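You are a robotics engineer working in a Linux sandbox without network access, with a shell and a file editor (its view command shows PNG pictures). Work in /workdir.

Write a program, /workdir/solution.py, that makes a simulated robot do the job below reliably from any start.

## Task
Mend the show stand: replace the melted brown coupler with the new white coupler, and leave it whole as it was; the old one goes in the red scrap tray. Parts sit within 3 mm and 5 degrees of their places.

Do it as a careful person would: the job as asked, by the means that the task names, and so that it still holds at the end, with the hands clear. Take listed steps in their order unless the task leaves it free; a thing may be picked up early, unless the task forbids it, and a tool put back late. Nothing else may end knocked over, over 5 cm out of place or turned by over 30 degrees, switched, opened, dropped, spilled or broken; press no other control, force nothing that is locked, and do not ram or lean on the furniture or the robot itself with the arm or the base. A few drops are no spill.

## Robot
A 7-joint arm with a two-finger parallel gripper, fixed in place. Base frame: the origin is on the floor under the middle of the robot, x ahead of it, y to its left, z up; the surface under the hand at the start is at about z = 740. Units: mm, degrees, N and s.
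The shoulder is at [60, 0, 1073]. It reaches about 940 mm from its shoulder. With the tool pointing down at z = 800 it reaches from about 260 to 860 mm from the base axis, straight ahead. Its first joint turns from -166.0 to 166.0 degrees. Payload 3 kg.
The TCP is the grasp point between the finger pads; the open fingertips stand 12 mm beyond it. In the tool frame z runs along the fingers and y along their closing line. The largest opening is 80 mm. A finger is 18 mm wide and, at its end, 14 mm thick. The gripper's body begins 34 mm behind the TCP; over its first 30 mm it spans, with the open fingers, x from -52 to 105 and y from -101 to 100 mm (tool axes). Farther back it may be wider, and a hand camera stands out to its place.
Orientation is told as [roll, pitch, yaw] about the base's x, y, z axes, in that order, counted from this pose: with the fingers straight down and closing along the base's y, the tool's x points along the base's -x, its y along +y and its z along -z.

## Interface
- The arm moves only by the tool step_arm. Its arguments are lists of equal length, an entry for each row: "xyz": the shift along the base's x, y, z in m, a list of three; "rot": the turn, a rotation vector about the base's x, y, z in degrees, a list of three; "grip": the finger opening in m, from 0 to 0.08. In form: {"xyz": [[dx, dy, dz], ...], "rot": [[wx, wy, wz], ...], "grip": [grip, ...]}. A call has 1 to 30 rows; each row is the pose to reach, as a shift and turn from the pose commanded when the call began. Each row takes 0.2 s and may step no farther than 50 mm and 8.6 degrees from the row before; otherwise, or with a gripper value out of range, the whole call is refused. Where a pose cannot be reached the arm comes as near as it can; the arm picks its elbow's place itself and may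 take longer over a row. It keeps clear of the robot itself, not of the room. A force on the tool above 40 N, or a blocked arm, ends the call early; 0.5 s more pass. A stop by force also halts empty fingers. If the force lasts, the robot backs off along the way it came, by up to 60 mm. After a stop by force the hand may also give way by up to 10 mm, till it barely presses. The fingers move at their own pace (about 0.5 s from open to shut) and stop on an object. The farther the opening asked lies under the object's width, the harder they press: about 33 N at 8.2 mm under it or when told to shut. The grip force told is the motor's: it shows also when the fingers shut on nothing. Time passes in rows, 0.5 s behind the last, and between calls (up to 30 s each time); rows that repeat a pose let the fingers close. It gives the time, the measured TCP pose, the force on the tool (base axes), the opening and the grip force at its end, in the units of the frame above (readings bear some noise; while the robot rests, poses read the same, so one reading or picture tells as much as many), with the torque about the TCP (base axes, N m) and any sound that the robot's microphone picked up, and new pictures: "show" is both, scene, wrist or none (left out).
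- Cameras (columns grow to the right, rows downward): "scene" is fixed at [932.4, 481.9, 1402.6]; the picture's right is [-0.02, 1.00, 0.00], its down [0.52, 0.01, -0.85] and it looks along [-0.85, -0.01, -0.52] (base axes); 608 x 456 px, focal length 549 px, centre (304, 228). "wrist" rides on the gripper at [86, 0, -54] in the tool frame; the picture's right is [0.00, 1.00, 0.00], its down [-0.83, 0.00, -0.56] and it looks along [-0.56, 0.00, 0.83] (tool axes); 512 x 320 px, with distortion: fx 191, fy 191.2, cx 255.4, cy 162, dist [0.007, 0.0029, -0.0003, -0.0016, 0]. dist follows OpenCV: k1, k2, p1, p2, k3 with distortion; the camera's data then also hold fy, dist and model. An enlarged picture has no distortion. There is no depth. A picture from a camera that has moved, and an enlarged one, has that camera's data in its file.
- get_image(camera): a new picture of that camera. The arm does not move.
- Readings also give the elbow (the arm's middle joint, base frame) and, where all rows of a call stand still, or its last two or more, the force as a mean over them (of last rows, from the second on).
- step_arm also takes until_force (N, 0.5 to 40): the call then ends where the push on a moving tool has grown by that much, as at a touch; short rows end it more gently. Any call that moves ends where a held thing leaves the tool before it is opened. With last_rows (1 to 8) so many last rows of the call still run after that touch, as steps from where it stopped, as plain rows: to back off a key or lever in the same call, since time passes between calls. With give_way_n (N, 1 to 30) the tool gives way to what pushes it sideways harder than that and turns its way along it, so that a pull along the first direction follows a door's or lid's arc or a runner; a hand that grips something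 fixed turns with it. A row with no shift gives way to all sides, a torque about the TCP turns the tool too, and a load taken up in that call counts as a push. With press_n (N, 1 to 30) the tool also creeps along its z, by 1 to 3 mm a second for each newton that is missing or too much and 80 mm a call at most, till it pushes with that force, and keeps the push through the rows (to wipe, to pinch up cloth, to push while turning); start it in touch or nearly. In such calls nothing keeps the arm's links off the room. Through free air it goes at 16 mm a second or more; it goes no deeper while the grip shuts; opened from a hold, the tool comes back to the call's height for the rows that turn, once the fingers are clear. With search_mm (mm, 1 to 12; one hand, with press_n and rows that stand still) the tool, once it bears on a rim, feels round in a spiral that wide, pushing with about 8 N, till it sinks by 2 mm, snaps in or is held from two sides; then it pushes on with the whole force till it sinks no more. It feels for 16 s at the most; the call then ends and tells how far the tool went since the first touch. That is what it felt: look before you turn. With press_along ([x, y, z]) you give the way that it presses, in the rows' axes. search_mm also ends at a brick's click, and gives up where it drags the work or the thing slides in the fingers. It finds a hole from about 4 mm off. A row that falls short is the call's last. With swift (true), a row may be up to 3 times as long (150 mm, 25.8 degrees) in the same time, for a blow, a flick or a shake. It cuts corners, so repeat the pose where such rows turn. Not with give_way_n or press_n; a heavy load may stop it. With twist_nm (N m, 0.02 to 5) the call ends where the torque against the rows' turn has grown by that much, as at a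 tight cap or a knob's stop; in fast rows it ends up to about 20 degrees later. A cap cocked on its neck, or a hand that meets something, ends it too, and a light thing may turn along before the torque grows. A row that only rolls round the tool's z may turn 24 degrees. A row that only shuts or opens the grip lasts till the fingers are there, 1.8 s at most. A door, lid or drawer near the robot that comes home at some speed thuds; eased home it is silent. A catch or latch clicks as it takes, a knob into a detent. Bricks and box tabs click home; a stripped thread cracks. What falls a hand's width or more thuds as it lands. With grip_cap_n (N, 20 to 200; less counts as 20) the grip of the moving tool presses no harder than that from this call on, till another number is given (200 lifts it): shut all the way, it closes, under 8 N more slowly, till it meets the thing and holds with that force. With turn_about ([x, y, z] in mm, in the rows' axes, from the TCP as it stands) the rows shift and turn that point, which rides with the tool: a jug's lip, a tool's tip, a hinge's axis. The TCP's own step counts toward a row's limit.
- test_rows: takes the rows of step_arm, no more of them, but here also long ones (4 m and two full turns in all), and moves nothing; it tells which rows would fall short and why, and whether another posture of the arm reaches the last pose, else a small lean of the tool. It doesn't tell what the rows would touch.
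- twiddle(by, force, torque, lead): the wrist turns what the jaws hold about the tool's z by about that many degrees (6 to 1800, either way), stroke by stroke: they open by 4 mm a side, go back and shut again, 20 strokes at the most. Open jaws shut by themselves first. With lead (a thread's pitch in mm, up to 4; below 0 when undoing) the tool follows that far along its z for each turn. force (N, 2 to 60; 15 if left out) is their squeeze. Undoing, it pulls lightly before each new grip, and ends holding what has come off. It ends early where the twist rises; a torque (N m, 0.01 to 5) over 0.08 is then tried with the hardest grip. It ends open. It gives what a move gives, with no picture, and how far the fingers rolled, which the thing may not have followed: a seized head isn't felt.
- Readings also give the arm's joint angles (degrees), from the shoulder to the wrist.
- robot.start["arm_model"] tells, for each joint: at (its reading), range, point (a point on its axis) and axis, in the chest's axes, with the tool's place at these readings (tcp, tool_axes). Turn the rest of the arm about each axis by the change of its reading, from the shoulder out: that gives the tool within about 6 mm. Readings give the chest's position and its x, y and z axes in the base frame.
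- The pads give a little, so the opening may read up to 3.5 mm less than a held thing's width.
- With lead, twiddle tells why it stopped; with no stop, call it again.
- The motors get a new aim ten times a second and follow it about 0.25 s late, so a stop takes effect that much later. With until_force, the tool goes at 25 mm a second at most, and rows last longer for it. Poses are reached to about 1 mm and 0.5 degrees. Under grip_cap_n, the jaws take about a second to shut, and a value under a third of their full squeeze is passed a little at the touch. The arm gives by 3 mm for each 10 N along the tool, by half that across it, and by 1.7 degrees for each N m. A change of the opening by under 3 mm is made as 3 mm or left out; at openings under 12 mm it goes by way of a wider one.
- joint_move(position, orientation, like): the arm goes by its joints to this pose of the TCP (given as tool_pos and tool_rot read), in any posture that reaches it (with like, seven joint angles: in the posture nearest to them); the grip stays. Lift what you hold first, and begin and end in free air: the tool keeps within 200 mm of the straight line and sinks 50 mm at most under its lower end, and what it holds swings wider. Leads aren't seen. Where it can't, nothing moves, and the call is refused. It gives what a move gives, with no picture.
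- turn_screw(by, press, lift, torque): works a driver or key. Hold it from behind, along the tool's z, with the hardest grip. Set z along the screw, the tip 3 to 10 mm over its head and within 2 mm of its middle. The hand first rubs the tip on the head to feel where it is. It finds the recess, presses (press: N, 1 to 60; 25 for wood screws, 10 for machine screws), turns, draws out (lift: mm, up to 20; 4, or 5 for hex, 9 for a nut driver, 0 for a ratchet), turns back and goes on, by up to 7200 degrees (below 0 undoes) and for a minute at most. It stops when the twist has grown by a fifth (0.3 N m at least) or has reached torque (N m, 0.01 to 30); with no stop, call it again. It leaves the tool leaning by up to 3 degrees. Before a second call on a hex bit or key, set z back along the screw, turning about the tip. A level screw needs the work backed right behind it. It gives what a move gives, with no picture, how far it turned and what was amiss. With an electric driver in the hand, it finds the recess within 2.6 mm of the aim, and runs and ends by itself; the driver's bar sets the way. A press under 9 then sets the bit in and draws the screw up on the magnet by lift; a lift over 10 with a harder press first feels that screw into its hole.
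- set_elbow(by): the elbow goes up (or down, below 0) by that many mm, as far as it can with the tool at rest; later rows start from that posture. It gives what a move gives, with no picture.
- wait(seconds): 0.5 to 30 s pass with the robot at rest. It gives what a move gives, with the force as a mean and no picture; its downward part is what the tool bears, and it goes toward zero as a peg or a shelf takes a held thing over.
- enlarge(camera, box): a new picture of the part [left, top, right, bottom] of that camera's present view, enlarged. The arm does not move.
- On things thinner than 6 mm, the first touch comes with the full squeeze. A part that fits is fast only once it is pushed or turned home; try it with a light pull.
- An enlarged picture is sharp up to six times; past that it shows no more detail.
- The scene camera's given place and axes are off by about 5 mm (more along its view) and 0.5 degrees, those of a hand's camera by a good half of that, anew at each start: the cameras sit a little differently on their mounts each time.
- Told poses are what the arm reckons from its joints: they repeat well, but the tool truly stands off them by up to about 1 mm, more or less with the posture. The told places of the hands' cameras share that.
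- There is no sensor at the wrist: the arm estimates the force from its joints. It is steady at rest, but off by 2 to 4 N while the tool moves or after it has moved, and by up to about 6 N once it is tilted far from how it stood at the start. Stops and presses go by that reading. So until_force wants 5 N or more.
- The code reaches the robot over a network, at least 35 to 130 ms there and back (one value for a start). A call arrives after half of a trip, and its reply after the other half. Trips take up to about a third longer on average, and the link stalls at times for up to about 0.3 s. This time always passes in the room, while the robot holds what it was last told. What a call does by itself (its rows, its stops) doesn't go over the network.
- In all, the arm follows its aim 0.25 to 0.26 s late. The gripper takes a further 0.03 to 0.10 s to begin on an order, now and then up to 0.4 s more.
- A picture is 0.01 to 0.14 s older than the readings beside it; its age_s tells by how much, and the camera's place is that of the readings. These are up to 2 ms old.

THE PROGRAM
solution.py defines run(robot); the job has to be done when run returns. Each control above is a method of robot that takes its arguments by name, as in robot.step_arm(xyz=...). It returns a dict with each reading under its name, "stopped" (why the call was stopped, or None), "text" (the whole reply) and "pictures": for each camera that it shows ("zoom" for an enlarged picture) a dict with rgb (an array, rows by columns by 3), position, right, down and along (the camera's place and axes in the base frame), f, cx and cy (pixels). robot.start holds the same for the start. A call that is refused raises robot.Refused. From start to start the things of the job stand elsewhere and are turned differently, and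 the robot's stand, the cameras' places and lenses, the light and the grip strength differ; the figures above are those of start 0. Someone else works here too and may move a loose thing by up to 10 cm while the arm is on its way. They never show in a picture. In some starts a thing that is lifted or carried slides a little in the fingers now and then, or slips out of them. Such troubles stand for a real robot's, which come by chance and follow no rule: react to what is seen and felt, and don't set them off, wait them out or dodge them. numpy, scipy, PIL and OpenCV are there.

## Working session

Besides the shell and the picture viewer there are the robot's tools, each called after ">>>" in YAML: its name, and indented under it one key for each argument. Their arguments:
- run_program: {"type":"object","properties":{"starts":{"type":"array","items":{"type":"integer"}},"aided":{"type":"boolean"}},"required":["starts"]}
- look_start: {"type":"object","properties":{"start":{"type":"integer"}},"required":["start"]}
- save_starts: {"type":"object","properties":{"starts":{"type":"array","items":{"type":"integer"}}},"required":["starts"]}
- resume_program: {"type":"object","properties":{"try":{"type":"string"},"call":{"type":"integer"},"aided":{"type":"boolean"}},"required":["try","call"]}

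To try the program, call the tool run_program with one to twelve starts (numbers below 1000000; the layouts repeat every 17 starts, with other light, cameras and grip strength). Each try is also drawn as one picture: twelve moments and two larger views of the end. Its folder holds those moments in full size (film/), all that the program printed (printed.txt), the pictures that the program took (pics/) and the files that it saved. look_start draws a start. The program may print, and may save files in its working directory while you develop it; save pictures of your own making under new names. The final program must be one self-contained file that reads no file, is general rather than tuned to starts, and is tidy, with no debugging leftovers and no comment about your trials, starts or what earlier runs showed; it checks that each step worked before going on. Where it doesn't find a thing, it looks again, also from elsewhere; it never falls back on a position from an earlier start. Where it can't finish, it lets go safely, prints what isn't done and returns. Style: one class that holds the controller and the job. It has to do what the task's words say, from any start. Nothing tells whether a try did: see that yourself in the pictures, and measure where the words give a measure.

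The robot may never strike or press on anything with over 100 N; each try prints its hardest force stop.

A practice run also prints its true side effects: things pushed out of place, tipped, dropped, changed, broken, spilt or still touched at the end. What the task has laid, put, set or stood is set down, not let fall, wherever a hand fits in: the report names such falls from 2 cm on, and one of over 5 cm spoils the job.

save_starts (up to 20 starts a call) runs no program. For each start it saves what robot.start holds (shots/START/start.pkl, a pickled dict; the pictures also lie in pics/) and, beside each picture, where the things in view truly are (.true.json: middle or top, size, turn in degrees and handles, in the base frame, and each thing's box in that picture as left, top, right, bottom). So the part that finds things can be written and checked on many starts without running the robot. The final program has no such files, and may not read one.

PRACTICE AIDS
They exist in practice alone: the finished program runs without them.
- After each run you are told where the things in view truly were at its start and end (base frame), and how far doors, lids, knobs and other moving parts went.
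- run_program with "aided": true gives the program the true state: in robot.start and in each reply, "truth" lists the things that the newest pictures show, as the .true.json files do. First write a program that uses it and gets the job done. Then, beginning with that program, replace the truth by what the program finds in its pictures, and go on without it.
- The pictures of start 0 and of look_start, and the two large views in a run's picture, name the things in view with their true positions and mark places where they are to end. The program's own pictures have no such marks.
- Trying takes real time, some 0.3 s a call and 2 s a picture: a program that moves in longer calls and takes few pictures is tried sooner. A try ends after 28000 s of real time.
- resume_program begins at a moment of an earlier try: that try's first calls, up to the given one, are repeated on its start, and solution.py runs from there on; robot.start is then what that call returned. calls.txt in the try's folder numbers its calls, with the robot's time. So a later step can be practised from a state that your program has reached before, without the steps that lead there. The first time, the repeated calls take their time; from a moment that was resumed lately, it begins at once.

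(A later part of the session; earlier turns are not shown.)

View /workdir/runs/056_start335/film.png

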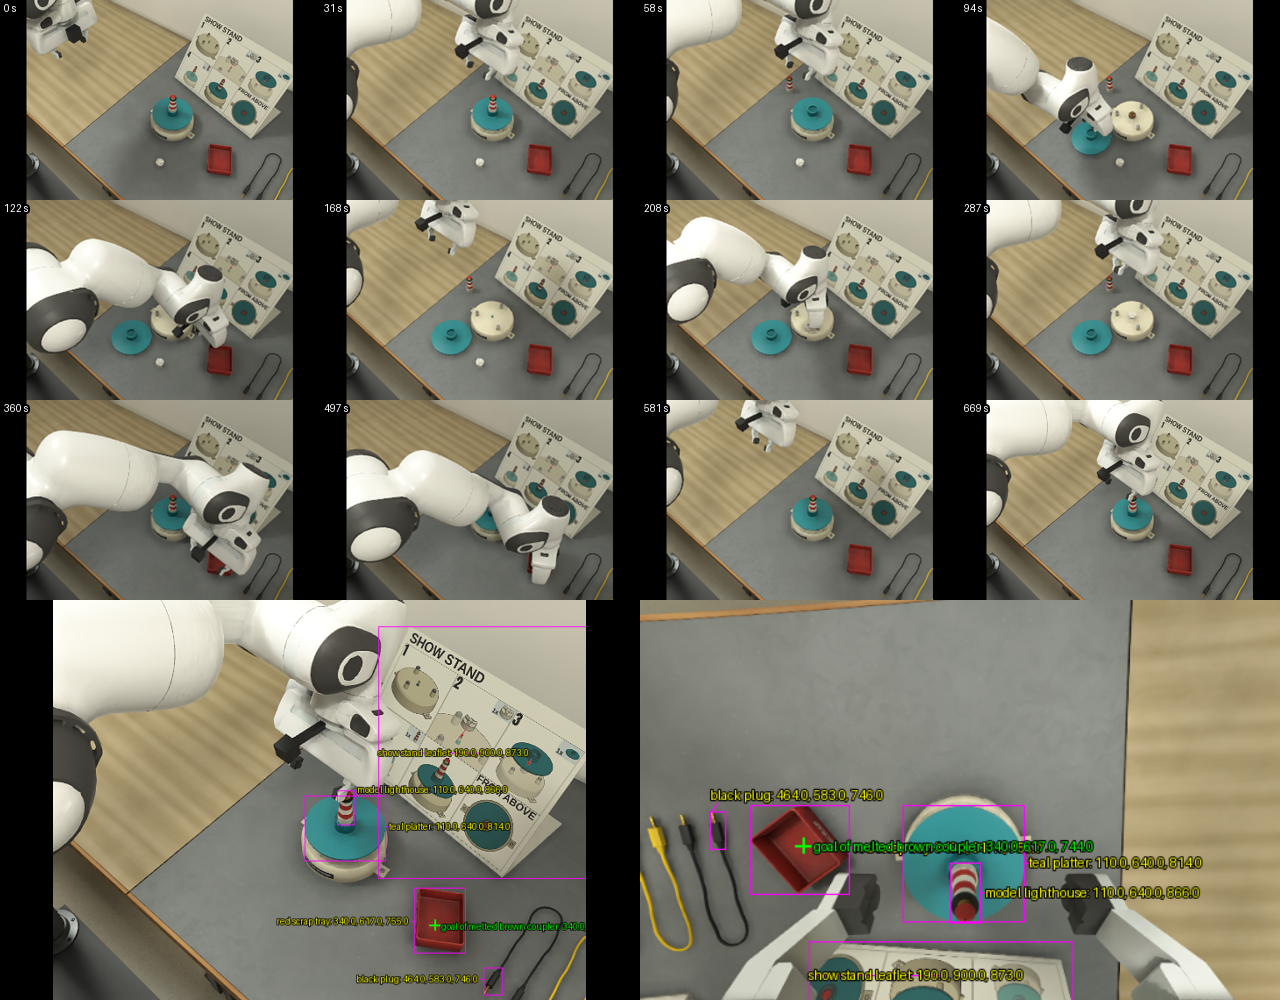

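```bash
cd /workdir/dev; cat build.sh; sh build.sh; cd ..; wc -l solution.py; awk 'length>120{print FILENAME": "FNR": "length}' solution.py; grep -n -i "trace\|inject\|truth\|open(\|pickle\|debug\|trial\|start [0-9]" solution.py; python3 -c "import ast;ast.parse(open('solution.py').read())"; md5sum solution.py; cat dev/vis.py
```

```text
cd /workdir/dev; cat vis.py job.py > ../solution.py; [ "$1" = dbg ] && cat trace.py >> ../solution.py; [ -n "$2" ] && cat $2 >> ../solution.py; python3 -m pyflakes ../solution.py 2>/dev/null; python3 -c "import ast;ast.parse(open('../solution.py').read())"; wc -l ../solution.py
1132 ../solution.py
1132 solution.py
302:    def misfit(trial, matches, tolerance):
303:        values[free] = trial
308:        return np.r_[0.5 * np.sign(errors) * np.sqrt(np.log1p(errors ** 2)), trial / spread[free]]
2a1cd96fc3d4290d76d767cebe920a8a  solution.py
"""Mends the show stand: swaps its melted coupler for the new one and builds it up again.

Lengths are in mm and angles in degrees. A pose is a 4 x 4 matrix in the base frame; a part's
own frame lies in the middle of its underside, with z up its axis.
"""
from contextlib import suppress
from types import SimpleNamespace

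import cv2
import numpy as np
from scipy import ndimage
from scipy.optimize import least_squares
from scipy.spatial.transform import Rotation


# ---------------------------------------------------------------- poses

def pose(position=(0, 0, 0), yaw=0.0, pitch=0.0):
    matrix = np.eye(4)
    matrix[:3, :3] = Rotation.from_euler("ZY", [yaw, pitch], degrees=True).as_matrix()
    matrix[:3, 3] = position
    return matrix


def nudge(six):
    """The pose given by a shift and a rotation vector."""
    matrix = pose(six[:3])
    matrix[:3, :3] = Rotation.from_rotvec(six[3:], degrees=True).as_matrix()
    return matrix


def carry_points(matrix, points):
    return np.asarray(points) @ matrix[:3, :3].T + matrix[:3, 3]


def yaw_of(matrix):
    return np.degrees(np.arctan2(-matrix[0, 1], matrix[1, 1]))


def tilt_of(matrix):
    return np.degrees(np.arccos(np.clip(matrix[2, 2], -1, 1)))


def levelled(matrix, limit=4):
    """The pose set upright, if it leans by less than the limit."""
    return pose(matrix[:3, 3], yaw_of(matrix)) if tilt_of(matrix) < limit else matrix


def overturned(matrix):
    return tilt_of(matrix) > 45


def by_faces(in_hand):
    """Whether a part that sits so in the hand has its axis along the fingers' closing line."""
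    return abs(in_hand[1, 2]) > 0.7


def apart(a, b):
    """The level distance between two poses."""
    return np.linalg.norm(a[:2, 3] - b[:2, 3])


def wrap(angle, period=360.0):
    return (angle + period / 2) % period - period / 2


# ---------------------------------------------------------------- shapes
# A shape is a list of convex pieces: corners, tint (brightness, teal, red), and the level
# along the axis, which says what hides what.

PLAIN, LIGHT, DARK, TEAL, BROWN, RED = (0, 0, 0), (1, 0, 0), (-1, 0, 0), (0, 1, 0), (0, -1, 0), (0, 0, 1)


def circle(radius, z, count=48):
    angles = np.linspace(0, 2 * np.pi, count, endpoint=False)
    return np.c_[radius * np.cos(angles), radius * np.sin(angles), np.full(count, z)]


def drum(r0, z0, r1, z1, tint=PLAIN):
    return np.vstack([circle(r0, z0), circle(r1, z1)]), tint, (z0 + z1) / 2


def box(xs, ys, zs):
    return np.array([(x, y, z) for x in xs for y in ys for z in zs], float)


def rib(yaw):
    corners = np.vstack([box((4, 13.6), (-3, 3), (10, 12.8)), box((4, 13.6), (-1.2, 1.2), (15,))])
    return carry_points(pose(yaw=yaw), corners), PLAIN, 12.5


def post(yaw):
    return carry_points(pose(yaw=yaw), drum(6, 39, 6, 63)[0] + (59, 0, 0)), PLAIN, 51


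def slab(length, width, z0, z1, tint):
    """A block with rounded upright edges."""
    centres = box((4 - length / 2, length / 2 - 4), (4 - width / 2, width / 2 - 4), (z0, z1))
    return (centres[:, None] + circle(4, 0, 16)).reshape(-1, 3), tint, (z0 + z1) / 2


def raised(shape, height):
    return [(corners + (0, 0, height), tint, level + height) for corners, tint, level in shape]


PLATTER = [drum(74.8, 9.5, 74.8, 12, TEAL), drum(19.8, 12, 19.8, 34.4, TEAL), drum(19.4, 34.5, 19.4, 34.5, TEAL),
           drum(20, 0, 20, 9.5, TEAL)]
LIGHTHOUSE = [drum(15.2, -0.5, 15.2, 23), drum(13.4, 23, 12.6, 33, RED), drum(12.6, 33, 11.7, 45.8),
              drum(11.7, 45.8, 11, 55.7, RED), drum(11, 55.7, 10.2, 66.5), drum(12.3, 66.5, 12.3, 69.2, DARK),
              drum(7, 69.2, 7, 78.4), drum(9, 78.4, 1.4, 87, RED)]
COUPLER = [drum(14, 0.4, 14, 10), drum(14, 10, 14, 10), rib(0), rib(120), rib(240), drum(4.2, 10, 4.2, 15),
           drum(14, 0.4, 14, 0.4), drum(3.4, 0.3, 3.4, 0.3, DARK)]
TRAY = [slab(98, 78, 0, 30, RED)]
TRAY_WALLS = [slab(100, 80, 0, 4, RED)] + [(box(xs, ys, (0, 30)), RED, 15) for xs, ys in (
    ((-50, -47), (-40, 40)), ((47, 50), (-40, 40)), ((-50, 50), (-40, -37)), ((-50, 50), (37, 40)))]
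BASE = [drum(85, 0, 85, 39), drum(106, 0, 106, 1)]
POSTS = [post(0), post(120), post(240), drum(3, 39, 3, 56)]
POST_CIRCLE = [drum(68, 0, 68, 63)]
DISPLAY = PLATTER[:2] + raised(LIGHTHOUSE, 26)


def finger_pieces(opening):
    """The fingers and the palm in the hand's frame: z up, the camera on the side of -x."""
    pieces = [box((-32, 32), (-101, 101), (34, 60))]
    for side in (-1, 1):
        near = opening / 2
        pad = box((-9.5, 9.5), (side * near, side * (near + 14.5)), (-12.5, 9))
        shank = np.vstack([box((-9.5, 9.5), (side * (near + 6), side * (near + 16)), (4,)),
                           box((-11, 11), (side * (near + 8), side * (near + 32)), (34,))])
        pieces += [pad, shank]
    return pieces


def placed(shape, place):
    """The corners of the shape's pieces when it stands at the place."""
    return [carry_points(place, piece[0]) for piece in shape]


def tumbled(spot):
    """The ways in which a coupler may lie on the spot: upright, upside down and on its side."""
    return ([spot @ pose(yaw=turn) for turn in range(0, 120, 10)]
            + [spot @ pose((0, 0, 15), turn, 180) for turn in range(0, 120, 30)]
            + [spot @ pose((0, 0, 14), turn, 90) @ pose((0, 0, -7), roll)
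               for turn in range(0, 360, 15) for roll in (0, 40, 80)])


def block(xs, ys, zs, spacing=8):
    """Points that fill a box."""
    return box(*(np.linspace(*ends, 2 + int(abs(ends[1] - ends[0]) / spacing)) for ends in (xs, ys, zs)))


def filled(pieces):
    """Points on and within convex pieces."""
    return np.vstack([corners + share * (corners.mean(0) - corners) * (1, 1, 0)
                      for corners in pieces for share in np.linspace(0, 0.9, 7)])


def hand_points(opening):
    """Points that fill the fingers, the gripper's body, its camera and the wrist."""
    pieces = [block((-45, 45), (-101, 101), (34, 100)), block((-105, 52), (-26, 26), (48, 90)),
              block((-60, 60), (-60, 60), (100, 160), 15), block((-105, 105), (-105, 105), (160, 260), 20)]
    for side in (-1, 1):
        for z in range(-12, 35, 4):
            inner, outer = np.interp(z, (9, 10, 34), (0, 6, 8)), np.interp(z, (4, 34), (14, 32))
            pieces.append(block((-9, 9), (side * (opening / 2 + inner), side * (opening / 2 + outer)), (z, z), 5))
    return np.vstack(pieces)


# ---------------------------------------------------------------- pictures

def camera_of(picture):
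    camera = pose(picture["position"])
    camera[:3, :3] = Rotation.from_matrix(np.array([picture[k] for k in ("right", "down", "along")]).T).as_matrix()
    return camera


def make_view(picture, correction=np.eye(4), blockers=(), cast=1):
    """A picture without distortion and colour cast, with its camera's pose, its tints, and what the blockers hide."""
    rgb = (np.asarray(picture["rgb"]) / cast).astype(np.float32)
    if picture.get("dist") is not None:
        lens, ideal = (np.array([[picture["f"], 0, picture["cx"]], [0, fy, picture["cy"]], [0, 0, 1]])
                       for fy in (picture.get("fy", picture["f"]), picture["f"]))
        table, _ = cv2.initUndistortRectifyMap(lens, np.asarray(picture["dist"], float), None, ideal,
                                               rgb.shape[1::-1], cv2.CV_32FC2)
        rgb = cv2.remap(rgb, table, None, cv2.INTER_LINEAR, borderMode=cv2.BORDER_REPLICATE)
    rgb = cv2.GaussianBlur(rgb, (0, 0), 0.8)
    r, g, b = cv2.split(rgb)
    total = r + g + b + 30
    tints = cv2.merge([np.log(total), 4 * (np.minimum(g, b) - r) / total, 4 * (r - np.maximum(g, b)) / total])
    view = SimpleNamespace(camera=camera_of(picture) @ correction, f=picture["f"], rgb=rgb, tints=tints,
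                           centre=np.array([picture["cx"], picture["cy"]]) - 0.5)
    view.hidden = silhouette(view, blockers)
    return view


def silhouette(view, pieces):
    """The pixels that convex pieces, given by their corners, cover."""
    mask = np.zeros(view.tints.shape[:2], np.uint8)
    for corners in pieces:
        points = carry_points(np.linalg.inv(view.camera), corners)
        if points[:, 2].min() > 5:
            paint(mask, to_pixels(view, points), 1)
    return mask


def to_pixels(view, points):
    return view.f * points[..., :2] / np.maximum(points[..., 2:], 1) + view.centre


def project(view, points):
    return to_pixels(view, carry_points(np.linalg.inv(view.camera), points))


def paint(image, pixels, value):
    hull = cv2.convexHull(np.clip(pixels, -8000, 8000).astype(np.float32), returnPoints=False).ravel()
    cv2.fillConvexPoly(image, np.round(np.clip(pixels[hull], -8000, 8000) * 16).astype(np.int32), value, shift=4)
    return hull


def sample(image, pixels, outside=0.0, mode=cv2.INTER_LINEAR):
    """The image's values at a table of pixels."""
    return cv2.remap(image, pixels.astype(np.float32), None, mode,
                     borderMode=cv2.BORDER_CONSTANT, borderValue=(outside,) * 4)


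def visible_edges(view, shape, place):
    """Points on the shape's edges that the view shows: where on the shape, their pixels, the
    outward normals in the picture, and the step in tint to be expected from outside to inside."""
    to_camera = np.linalg.inv(view.camera) @ place
    eye = np.linalg.inv(to_camera)[:3, 3]
    order = sorted(range(len(shape)), key=lambda k: (-round(abs(shape[k][2] - eye[2]), 3),
                                                     -np.linalg.norm(shape[k][0].mean(0) - eye)))
    labels = np.zeros(view.hidden.shape, np.uint8)
    points, normals, owners = [], [], []
    for k in order:
        corners = shape[k][0]
        pixels = to_pixels(view, carry_points(to_camera, corners))
        ring = paint(labels, pixels, k + 1)
        after = np.roll(ring, -1)
        run = pixels[after] - pixels[ring]
        length = np.linalg.norm(run, axis=1) + 1e-9
        reach = np.r_[0, np.cumsum(length)]
        steps = np.arange(1, reach[-1], max(5, reach[-1] / 400))
        side = np.searchsorted(reach, steps, "right") - 1
        share = ((steps - reach[side]) / length[side])[:, None]
        points.append(corners[ring[side]] * (1 - share) + corners[after[side]] * share)
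        normals.append(run[side][:, ::-1] * (1, -1) / length[side, None])
        owners.append(np.full(len(side), k + 1))
    points, normals, owners = np.vstack(points), np.vstack(normals), np.concatenate(owners)
    if not len(points):
        return points, normals, normals, points
    labels[cv2.dilate(view.hidden, np.ones((5, 5), np.uint8)) > 0] = 255
    pixels = to_pixels(view, carry_points(to_camera, points))
    inner, outer = sample(labels, np.stack([pixels - 2 * normals, pixels + 2 * normals]), 255, cv2.INTER_NEAREST)
    keep = (inner == owners) & (outer != owners) & (outer != 255)
    tints = np.array([PLAIN] + [piece[1] for piece in shape], float)
    step = tints[inner[keep]] - tints[outer[keep]]
    step[step[:, 1:].any(axis=1), 0] = 0
    return points[keep], pixels[keep], normals[keep], step


def edge_strength(view, pixels, normals, step, reach):
    """For each edge point, how well the picture shows that edge at -reach .. reach pixels along its normal."""
    offsets = np.arange(-reach - 1, reach + 2)
    lines = pixels[:, None] + offsets[None, :, None] * normals[:, None]
    along = 1.5 * normals[:, None, ::-1] * (1, -1)
    values = sum(sample(view.tints, lines + k * along, np.nan) for k in (-1, 0, 1)) / 3
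    slope = np.nan_to_num(values[:, :-2] - values[:, 2:])
    tinted = np.einsum("nkc,nc->nk", slope, step)
    return np.where(step.any(axis=1)[:, None], tinted, 2 * np.abs(slope[..., 0]))


def match_edges(view, shape, place, window):
    """Pairs edge points of the shape with the picture's edges, looking window mm to either side."""
    points, pixels, normals, step = visible_edges(view, shape, place)
    scale = view.f / max(carry_points(np.linalg.inv(view.camera), place[:3, 3])[2], 30)
    if len(points) < 8:
        return SimpleNamespace(count=0, offsets=np.zeros(0), scale=scale)
    reach = int(np.clip(window * scale, 3, 90))
    strength = edge_strength(view, pixels, normals, step, reach)
    nearness = np.exp(-0.6 * np.linspace(-1, 1, 2 * reach + 1) ** 2)
    best = np.argmax((strength * nearness)[:, 1:-1], axis=1) + 1
    before, peak, after = (strength[np.arange(len(best)), best + k] for k in (-1, 0, 1))
    good = (peak > 0.07) & (peak >= before) & (peak >= after)
    offsets = best - reach + 0.5 * (after - before) / np.maximum(2 * peak - before - after, 1e-6)
    targets = pixels + offsets[:, None] * normals
    return SimpleNamespace(count=len(points), points=points[good], normals=normals[good], targets=targets[good],
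                           offsets=offsets[good], scale=scale)


def fit(views, shape, place, spread, windows=(6, 3, 1.5, 1), camera_spread=(0,) * 6):
    """Fits the shape to the views, starting from place. spread says how far the place may be off
    (a shift and a turn in its own axes, 0 for what is known), camera_spread the same of the camera.
    Gives the place, the camera's correction, and the share of the edges that the pictures bear out."""
    spread = np.array([*spread, *camera_spread], float)
    free = spread > 0
    values = np.zeros(12)

    def corrected():
        return [SimpleNamespace(**{**vars(view), "camera": view.camera @ nudge(values[6:])}) for view in views]

    def misfit(trial, matches, tolerance):
        values[free] = trial
        moved = place @ nudge(values[:6])
        errors = [((project(view, carry_points(moved, m.points)) - m.targets) * m.normals).sum(1)
                  / max(tolerance * m.scale, 0.5) for view, m in zip(corrected(), matches) if m.count]
        errors = np.concatenate(errors + [[]])
        return np.r_[0.5 * np.sign(errors) * np.sqrt(np.log1p(errors ** 2)), trial / spread[free]]

    for window in windows:
        matches = [match_edges(view, shape, place @ nudge(values[:6]), window) for view in corrected()]
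        values[free] = least_squares(misfit, values[free], args=(matches, window / 5), x_scale=spread[free],
                                     max_nfev=20).x
    place = place @ nudge(values[:6])
    matches = [match_edges(view, shape, place, 0) for view in corrected()]
    close = sum(np.sum(np.abs(m.offsets) < 1.6) for m in matches)
    return place, nudge(values[6:]), close / max(sum(m.count for m in matches), 40)


def outline(eye, shape, place, depth):
    """Points depth mm inside and outside the edges that the shape shows to the eye, and their steps in tint."""
    corners = np.vstack(placed(shape, place))
    middle = (corners.min(0) + corners.max(0)) / 2
    camera = pose(eye)
    camera[:3, :3] = Rotation.align_vectors([middle - eye], [(0, 0, 1)])[0].as_matrix()
    f = 40 * np.linalg.norm(middle - eye) / np.linalg.norm(corners - middle, axis=1).max()
    view = SimpleNamespace(camera=camera, f=f, centre=np.array([64, 64]), hidden=np.zeros((128, 128), np.uint8))
    points, _, normals, step = visible_edges(view, shape, place)
    points, across = carry_points(place, points), depth * normals @ camera[:3, :2].T
    return points - across, points + across, step


def search(view, shape, places, radius, grain, likely=lambda place: True):
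    """Slides the shape, in each of the given places, over a level square of that radius in steps of grain.
    Gives the few likely places where it matches the view best, the very best first."""
    tints = np.where(view.hidden[..., None] > 0, np.float32(np.nan), view.tints)
    patch = min(20 * grain, 2 * radius)
    steps = np.arange(-patch / 2, patch / 2 + grain, grain)
    shifts = box(steps, steps, (0,))
    count = int(np.ceil(2 * radius / patch))
    middles = patch * (np.arange(count) - (count - 1) / 2)
    found = []
    for middle in box(middles, middles, (0,)):
        for place in places:
            place = pose(middle) @ place
            near = project(view, place[:3, 3] + shifts)
            if not np.all((near > -40) & (near < np.add(view.hidden.shape[::-1], 40)), axis=1).any():
                continue
            inner, outer, step = outline(view.camera[:3, 3], shape, place, grain)
            contrast = (sample(tints, project(view, inner + shifts[:, None]), np.nan)
                        - sample(tints, project(view, outer + shifts[:, None]), np.nan))
            strength = np.where(step.any(axis=1), (contrast * step).sum(-1) / 0.5, np.abs(contrast[..., 0]) / 0.25)
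            score = np.nansum(np.tanh(strength), axis=1) / (0.7 * np.isfinite(strength).sum(1) + 0.3 * len(step))
            found.append((score.max(), pose(shifts[score.argmax()]) @ place))
    best = []
    for _, place in sorted(found, key=lambda entry: -entry[0]):
        if all(apart(place, b) > 4 * grain or not np.allclose(place[2], b[2]) for b in best) and likely(place):
            best.append(place)
        if len(best) == 5:
            break
    return best


def bare_mat(view, cells, centre):
    """Which of the table's cells the view shows as the even, unbroken mat round the centre."""
    pixels = project(view, cells)
    seen = sample(cv2.dilate(view.hidden, np.ones((7, 7), np.uint8)), pixels, 1, cv2.INTER_NEAREST) == 0
    tints = sample(cv2.GaussianBlur(view.tints, (0, 0), 0.7), pixels)
    ring = seen & (np.abs(np.linalg.norm(cells[..., :2] - centre, axis=-1) - 160) < 50)
    off = tints - np.median(tints[ring], axis=0)
    ripple = cv2.morphologyEx(tints, cv2.MORPH_GRADIENT, np.ones((3, 3), np.uint8)).max(axis=-1)
    even = (seen & (ripple < 0.08 + 2 * np.median(ripple[ring])) & (np.abs(off[..., 1:]).max(axis=-1) < 0.13)
            & (off[..., 0] > -1) & (off[..., 0] < 0.45))
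    labels, _ = ndimage.label(ndimage.binary_opening(even))
    return labels == 1 + np.bincount(labels[ring], minlength=2)[1:].argmax()


def looks_right(view, part, place, in_sight=0.0):
    """Whether the view shows that share of the part at the place, in the part's colour, and with the dark bore
    where a coupler lies upside down under the camera."""
    eye = np.linalg.solve(place, view.camera)[:3, 3]
    if tilt_of(place) > 135 and eye[2] < -0.5 * np.linalg.norm(eye):
        bore, face = (sample(view.tints[..., 0], project(view, carry_points(place, circle(radius, 0)))[None])
                      for radius in (1.5, 9))
        if bore.min() > np.median(face) - 0.4:
            return False
    low, high, share = part.hue
    covered = silhouette(view, placed(part.shape, place))
    hues = view.tints[covered > view.hidden, 1]
    return len(hues) > in_sight * covered.sum() and np.mean((hues > low) & (hues < high)) >= share


def recognise(view, part, places, doubt):
    """The part's pose in a close view, at the first of the places or else near any of them, and how well the
    view bears it out. Its height and lean stay those of that place, unless others fit better by more than doubt."""
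    def refine(start):
        place, _, quality = fit([view], part.shape, start, (6, 6, 0, 0, 0, 10 * part.ribbed), part.windows[-3:])
        free, _, better = fit([view], part.shape, place, (4, 4, 4, 4, 4, 10 * part.ribbed), part.windows)
        merit = max(quality, better - (doubt if abs(start[2, 2]) > 0.5 else 0.03))
        if merit > quality:
            place, quality = free, better
        return (place, quality, merit) if looks_right(view, part, place) else (place, 0, 0)

    place, quality, merit = refine(places[0])
    if quality < 0.66 or part.fallen:
        rivals = [refine(start) for start in search(view, part.shape, places, 3 * part.grain, part.grain / 3)]
        place, quality, _ = max([(place, quality, merit + 0.03)] + rivals, key=lambda result: result[2])
    return place, quality
```

```bash
cd /workdir/dev; sed -i 's/def misfit(trial, matches/def misfit(unknowns, matches/; s/values\[free\] = trial$/values[free] = unknowns/; s/, trial \/ spread\[free\]\]/, unknowns \/ spread[free]]/' vis.py; sh build.sh; cd ..; grep -n "trial\|unknowns" solution.py; awk 'length>120{print FILENAME": "FNR": "length}' solution.py; md5sum solution.py; cp solution.py dev/final_057.py
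```

```text
1132 ../solution.py
302:    def misfit(unknowns, matches, tolerance):
303:        values[free] = unknowns
308:        return np.r_[0.5 * np.sign(errors) * np.sqrt(np.log1p(errors ** 2)), unknowns / spread[free]]
fa3a37e2ab60149afa63b092c63182d4  solution.py
```

>>> run_program:
  starts: [337,338,339,340,341,342,343,344,345,346,347,348]
  aided: false

```text
start 337: the program ran to its end; ended at 243 s after 199 calls; force stops 0; side effects: none; picture: runs/057_start337/film.png
truly, at the start (base frame, mm): new white coupler middle [148.0, 521.0, 747.0], turned -10.0 degrees; teal platter middle [60.0, 690.0, 814.0], turned 0.0 degrees; model lighthouse middle [60.0, 690.0, 866.0], turned 0.0 degrees; scrap tray top [312.0, 587.0, 744.0], turned -104.0 degrees
truly, at the end (base frame, mm): teal platter middle [60.0, 690.0, 814.0], turned 0.0 degrees; model lighthouse middle [60.0, 690.0, 866.0], turned 0.0 degrees; melted brown coupler middle [316.0, 588.0, 751.0], turned 46.0 degrees; scrap tray top [312.0, 587.0, 744.0], turned -104.0 degrees; show stand leaflet middle [90.0, 953.0, 873.0], turned -1.0 degrees; red scrap tray middle [312.0, 587.0, 755.0], turned -104.0 degrees
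The stand is mended.

start 338: the program ran to its end; ended at 239 s after 201 calls; force stops 0; side effects: none; picture: runs/057_start338/film.png
truly, at the start (base frame, mm): new white coupler middle [183.0, 419.0, 747.0], turned -50.0 degrees; teal platter middle [10.0, 590.0, 814.0], turned 0.0 degrees; model lighthouse middle [10.0, 590.0, 866.0], turned 0.0 degrees; scrap tray top [195.0, 612.0, 744.0], turned 0.0 degrees
truly, at the end (base frame, mm): teal platter middle [10.0, 591.0, 814.0], turned 0.0 degrees; model lighthouse middle [10.0, 590.0, 866.0], turned -1.0 degrees; melted brown coupler middle [193.0, 611.0, 751.0], turned 24.0 degrees; scrap tray top [195.0, 612.0, 744.0], turned 0.0 degrees; red scrap tray middle [195.0, 612.0, 755.0], turned 0.0 degrees; show stand leaflet middle [107.0, 815.0, 873.0], turned 10.0 degrees
The stand is mended.

start 339: the program ran to its end; ended at 267 s after 221 calls; force stops 0; side effects: none; picture: runs/057_start339/film.png
truly, at the start (base frame, mm): new white coupler middle [228.0, 526.0, 747.0], turned -94.0 degrees; teal platter middle [110.0, 590.0, 814.0], turned 0.0 degrees; model lighthouse middle [110.0, 590.0, 866.0], turned 0.0 degrees; scrap tray top [295.0, 612.0, 744.0], turned 0.0 degrees; black plug middle [464.0, 533.0, 746.0], turned 0.0 degrees
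truly, at the end (base frame, mm): teal platter middle [110.0, 591.0, 814.0], turned 2.0 degrees; model lighthouse middle [111.0, 591.0, 866.0], turned 7.0 degrees; melted brown coupler middle [296.0, 613.0, 751.0], turned 5.0 degrees; scrap tray top [295.0, 613.0, 744.0], turned 0.0 degrees; red scrap tray middle [295.0, 613.0, 755.0], turned 0.0 degrees; show stand leaflet middle [153.0, 861.0, 873.0], turned -15.0 degrees
Trying again: the platter slipped out of the fingers
The stand is mended.

start 340: the program ran to its end; ended at 238 s after 204 calls; force stops 0; side effects: none; picture: runs/057_start340/film.png
truly, at the start (base frame, mm): new white coupler middle [242.0, 380.0, 747.0], turned 79.0 degrees; teal platter middle [110.0, 590.0, 814.0], turned 0.0 degrees; model lighthouse middle [110.0, 590.0, 866.0], turned 0.0 degrees; scrap tray top [328.0, 573.0, 744.0], turned -99.0 degrees
truly, at the end (base frame, mm): teal platter middle [110.0, 590.0, 814.0], turned 0.0 degrees; model lighthouse middle [110.0, 590.0, 866.0], turned 0.0 degrees; melted brown coupler middle [329.0, 573.0, 751.0], turned 61.0 degrees; scrap tray top [328.0, 573.0, 744.0], turned -99.0 degrees; red scrap tray middle [328.0, 573.0, 755.0], turned -99.0 degrees; show stand leaflet middle [138.0, 866.0, 873.0], turned 15.0 degrees
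The stand is mended.

start 341: the program ran to its end; ended at 242 s after 199 calls; force stops 0; side effects: none; picture: runs/057_start341/film.png
truly, at the start (base frame, mm): new white coupler middle [307.0, 577.0, 747.0], turned 119.0 degrees; teal platter middle [160.0, 640.0, 814.0], turned 0.0 degrees; model lighthouse middle [160.0, 640.0, 866.0], turned 0.0 degrees; scrap tray top [306.0, 676.0, 744.0], turned -88.0 degrees
truly, at the end (base frame, mm): teal platter middle [160.0, 640.0, 814.0], turned 0.0 degrees; model lighthouse middle [160.0, 640.0, 866.0], turned 0.0 degrees; melted brown coupler middle [308.0, 678.0, 751.0], turned -51.0 degrees; scrap tray top [307.0, 676.0, 744.0], turned -88.0 degrees; red scrap tray middle [307.0, 676.0, 755.0], turned -88.0 degrees; show stand leaflet middle [184.0, 884.0, 873.0], turned 10.0 degrees
The stand is mended.

start 342: the program ran to its end; ended at 255 s after 207 calls; force stops 0; side effects: none; picture: runs/057_start342/film.png
truly, at the start (base frame, mm): new white coupler middle [269.0, 576.0, 747.0], turned -133.0 degrees; teal platter middle [160.0, 690.0, 814.0], turned 0.0 degrees; model lighthouse middle [160.0, 690.0, 866.0], turned 0.0 degrees; scrap tray top [345.0, 712.0, 744.0], turned 0.0 degrees
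truly, at the end (base frame, mm): teal platter middle [160.0, 691.0, 814.0], turned 1.0 degrees; model lighthouse middle [160.0, 690.0, 866.0], turned 0.0 degrees; melted brown coupler middle [348.0, 712.0, 751.0], turned -3.0 degrees; scrap tray top [346.0, 713.0, 744.0], turned 0.0 degrees; red scrap tray middle [346.0, 713.0, 755.0], turned 0.0 degrees; show stand leaflet middle [215.0, 971.0, 873.0], turned -13.0 degrees
The stand is mended.

start 343: the program ran to its end; ended at 231 s after 204 calls; force stops 0; side effects: none; picture: runs/057_start343/film.png
truly, at the start (base frame, mm): new white coupler middle [303.0, 678.0, 747.0], turned -82.0 degrees; teal platter middle [110.0, 640.0, 814.0], turned 0.0 degrees; model lighthouse middle [110.0, 640.0, 866.0], turned 0.0 degrees; scrap tray top [272.0, 477.0, 744.0], turned 157.0 degrees
truly, at the end (base frame, mm): teal platter middle [110.0, 641.0, 814.0], turned 0.0 degrees; model lighthouse middle [109.0, 640.0, 866.0], turned 0.0 degrees; melted brown coupler middle [270.0, 470.0, 751.0], turned 12.0 degrees; scrap tray top [272.0, 477.0, 744.0], turned 157.0 degrees; red scrap tray middle [272.0, 477.0, 755.0], turned 157.0 degrees; show stand leaflet middle [162.0, 895.0, 873.0], turned 16.0 degrees
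The stand is mended.

start 344: the program ran to its end; ended at 252 s after 205 calls; force stops 0; side effects: none; picture: runs/057_start344/film.png
truly, at the start (base frame, mm): new white coupler middle [137.0, 487.0, 747.0], turned -90.0 degrees; teal platter middle [160.0, 590.0, 814.0], turned 0.0 degrees; model lighthouse middle [160.0, 590.0, 866.0], turned 0.0 degrees; scrap tray top [410.0, 547.0, 744.0], turned 70.0 degrees; red scrap tray middle [410.0, 547.0, 755.0], turned 70.0 degrees; black plug middle [514.0, 533.0, 746.0], turned 0.0 degrees; black plug middle [556.0, 533.0, 746.0], turned 0.0 degrees
truly, at the end (base frame, mm): teal platter middle [160.0, 591.0, 814.0], turned 1.0 degrees; model lighthouse middle [160.0, 591.0, 866.0], turned 0.0 degrees; melted brown coupler middle [410.0, 546.0, 751.0], turned 51.0 degrees; scrap tray top [410.0, 547.0, 744.0], turned 70.0 degrees; show stand leaflet middle [264.0, 840.0, 873.0], turned 9.0 degrees; red scrap tray middle [410.0, 547.0, 755.0], turned 70.0 degrees
The stand is mended.

start 345: the program ran to its end; ended at 261 s after 227 calls; force stops 0; side effects: none; picture: runs/057_start345/film.png
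truly, at the start (base frame, mm): new white coupler middle [155.0, 561.0, 747.0], turned -128.0 degrees; teal platter middle [10.0, 690.0, 814.0], turned 0.0 degrees; model lighthouse middle [10.0, 690.0, 866.0], turned 0.0 degrees; scrap tray top [230.0, 667.0, 744.0], turned 151.0 degrees
truly, at the end (base frame, mm): teal platter middle [10.0, 689.0, 814.0], turned 20.0 degrees; model lighthouse middle [10.0, 689.0, 866.0], turned 0.0 degrees; melted brown coupler middle [231.0, 669.0, 751.0], turned -7.0 degrees; scrap tray top [231.0, 667.0, 744.0], turned 151.0 degrees; red scrap tray middle [231.0, 667.0, 755.0], turned 151.0 degrees; show stand leaflet middle [97.0, 948.0, 873.0], turned 2.0 degrees
Trying again: the platter slipped out of the fingers
The stand is mended.

start 346: the program ran to its end; ended at 226 s after 199 calls; force stops 0; side effects: none; picture: runs/057_start346/film.png
truly, at the start (base frame, mm): new white coupler middle [731.0, 358.0, 747.0], turned 142.0 degrees; teal platter middle [601.0, 445.0, 814.0], turned -45.0 degrees; model lighthouse middle [601.0, 445.0, 866.0], turned -45.0 degrees; scrap tray top [709.0, 197.0, 744.0], turned 72.0 degrees
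truly, at the end (base frame, mm): teal platter middle [602.0, 446.0, 814.0], turned -45.0 degrees; model lighthouse middle [602.0, 446.0, 866.0], turned -44.0 degrees; melted brown coupler middle [708.0, 194.0, 751.0], turned -102.0 degrees; scrap tray top [710.0, 198.0, 744.0], turned 72.0 degrees; red scrap tray middle [710.0, 198.0, 755.0], turned 72.0 degrees; show stand leaflet middle [818.0, 645.0, 873.0], turned -44.0 degrees
The stand is mended.

start 347: the program ran to its end; ended at 227 s after 199 calls; force stops 0; side effects: none; picture: runs/057_start347/film.png
truly, at the start (base frame, mm): new white coupler middle [320.0, 605.0, 747.0], turned 180.0 degrees; teal platter middle [60.0, 690.0, 814.0], turned 0.0 degrees; model lighthouse middle [60.0, 690.0, 866.0], turned 0.0 degrees; scrap tray top [245.0, 712.0, 744.0], turned 0.0 degrees
truly, at the end (base frame, mm): teal platter middle [60.0, 690.0, 814.0], turned 0.0 degrees; model lighthouse middle [59.0, 690.0, 866.0], turned -10.0 degrees; melted brown coupler middle [240.0, 713.0, 751.0], turned -30.0 degrees; scrap tray top [245.0, 713.0, 744.0], turned 0.0 degrees; red scrap tray middle [245.0, 713.0, 755.0], turned 0.0 degrees; show stand leaflet middle [147.0, 928.0, 873.0], turned -14.0 degrees
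The stand is mended.

start 348: the program ran to its end; ended at 236 s after 199 calls; force stops 0; side effects: none; picture: runs/057_start348/film.png
truly, at the start (base frame, mm): new white coupler middle [329.0, 507.0, 747.0], turned 124.0 degrees; teal platter middle [210.0, 590.0, 814.0], turned 0.0 degrees; model lighthouse middle [210.0, 590.0, 866.0], turned 0.0 degrees; scrap tray top [451.0, 507.0, 744.0], turned -94.0 degrees; red scrap tray middle [451.0, 507.0, 755.0], turned -94.0 degrees
truly, at the end (base frame, mm): teal platter middle [211.0, 590.0, 814.0], turned 0.0 degrees; model lighthouse middle [210.0, 590.0, 866.0], turned 0.0 degrees; melted brown coupler middle [456.0, 501.0, 751.0], turned -50.0 degrees; scrap tray top [452.0, 508.0, 744.0], turned -94.0 degrees; red scrap tray middle [452.0, 508.0, 755.0], turned -94.0 degrees; show stand leaflet middle [273.0, 863.0, 873.0], turned 6.0 degrees
The stand is mended.
```

```bash
cd /workdir; md5sum solution.py dev/final_057.py; echo; cut -c1-200 runs/057_start345/calls.txt | sed -n 1,5p; wc -l runs/057_start345/calls.txt
```

```text
fa3a37e2ab60149afa63b092c63182d4  solution.py
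fa3a37e2ab60149afa63b092c63182d4  dev/final_057.py

1 0.1 s get_image
2 3.2 s joint_move
3 4.8 s step_arm
4 4.8 s enlarge
5 8.2 s step_arm
227 runs/057_start345/calls.txt
```

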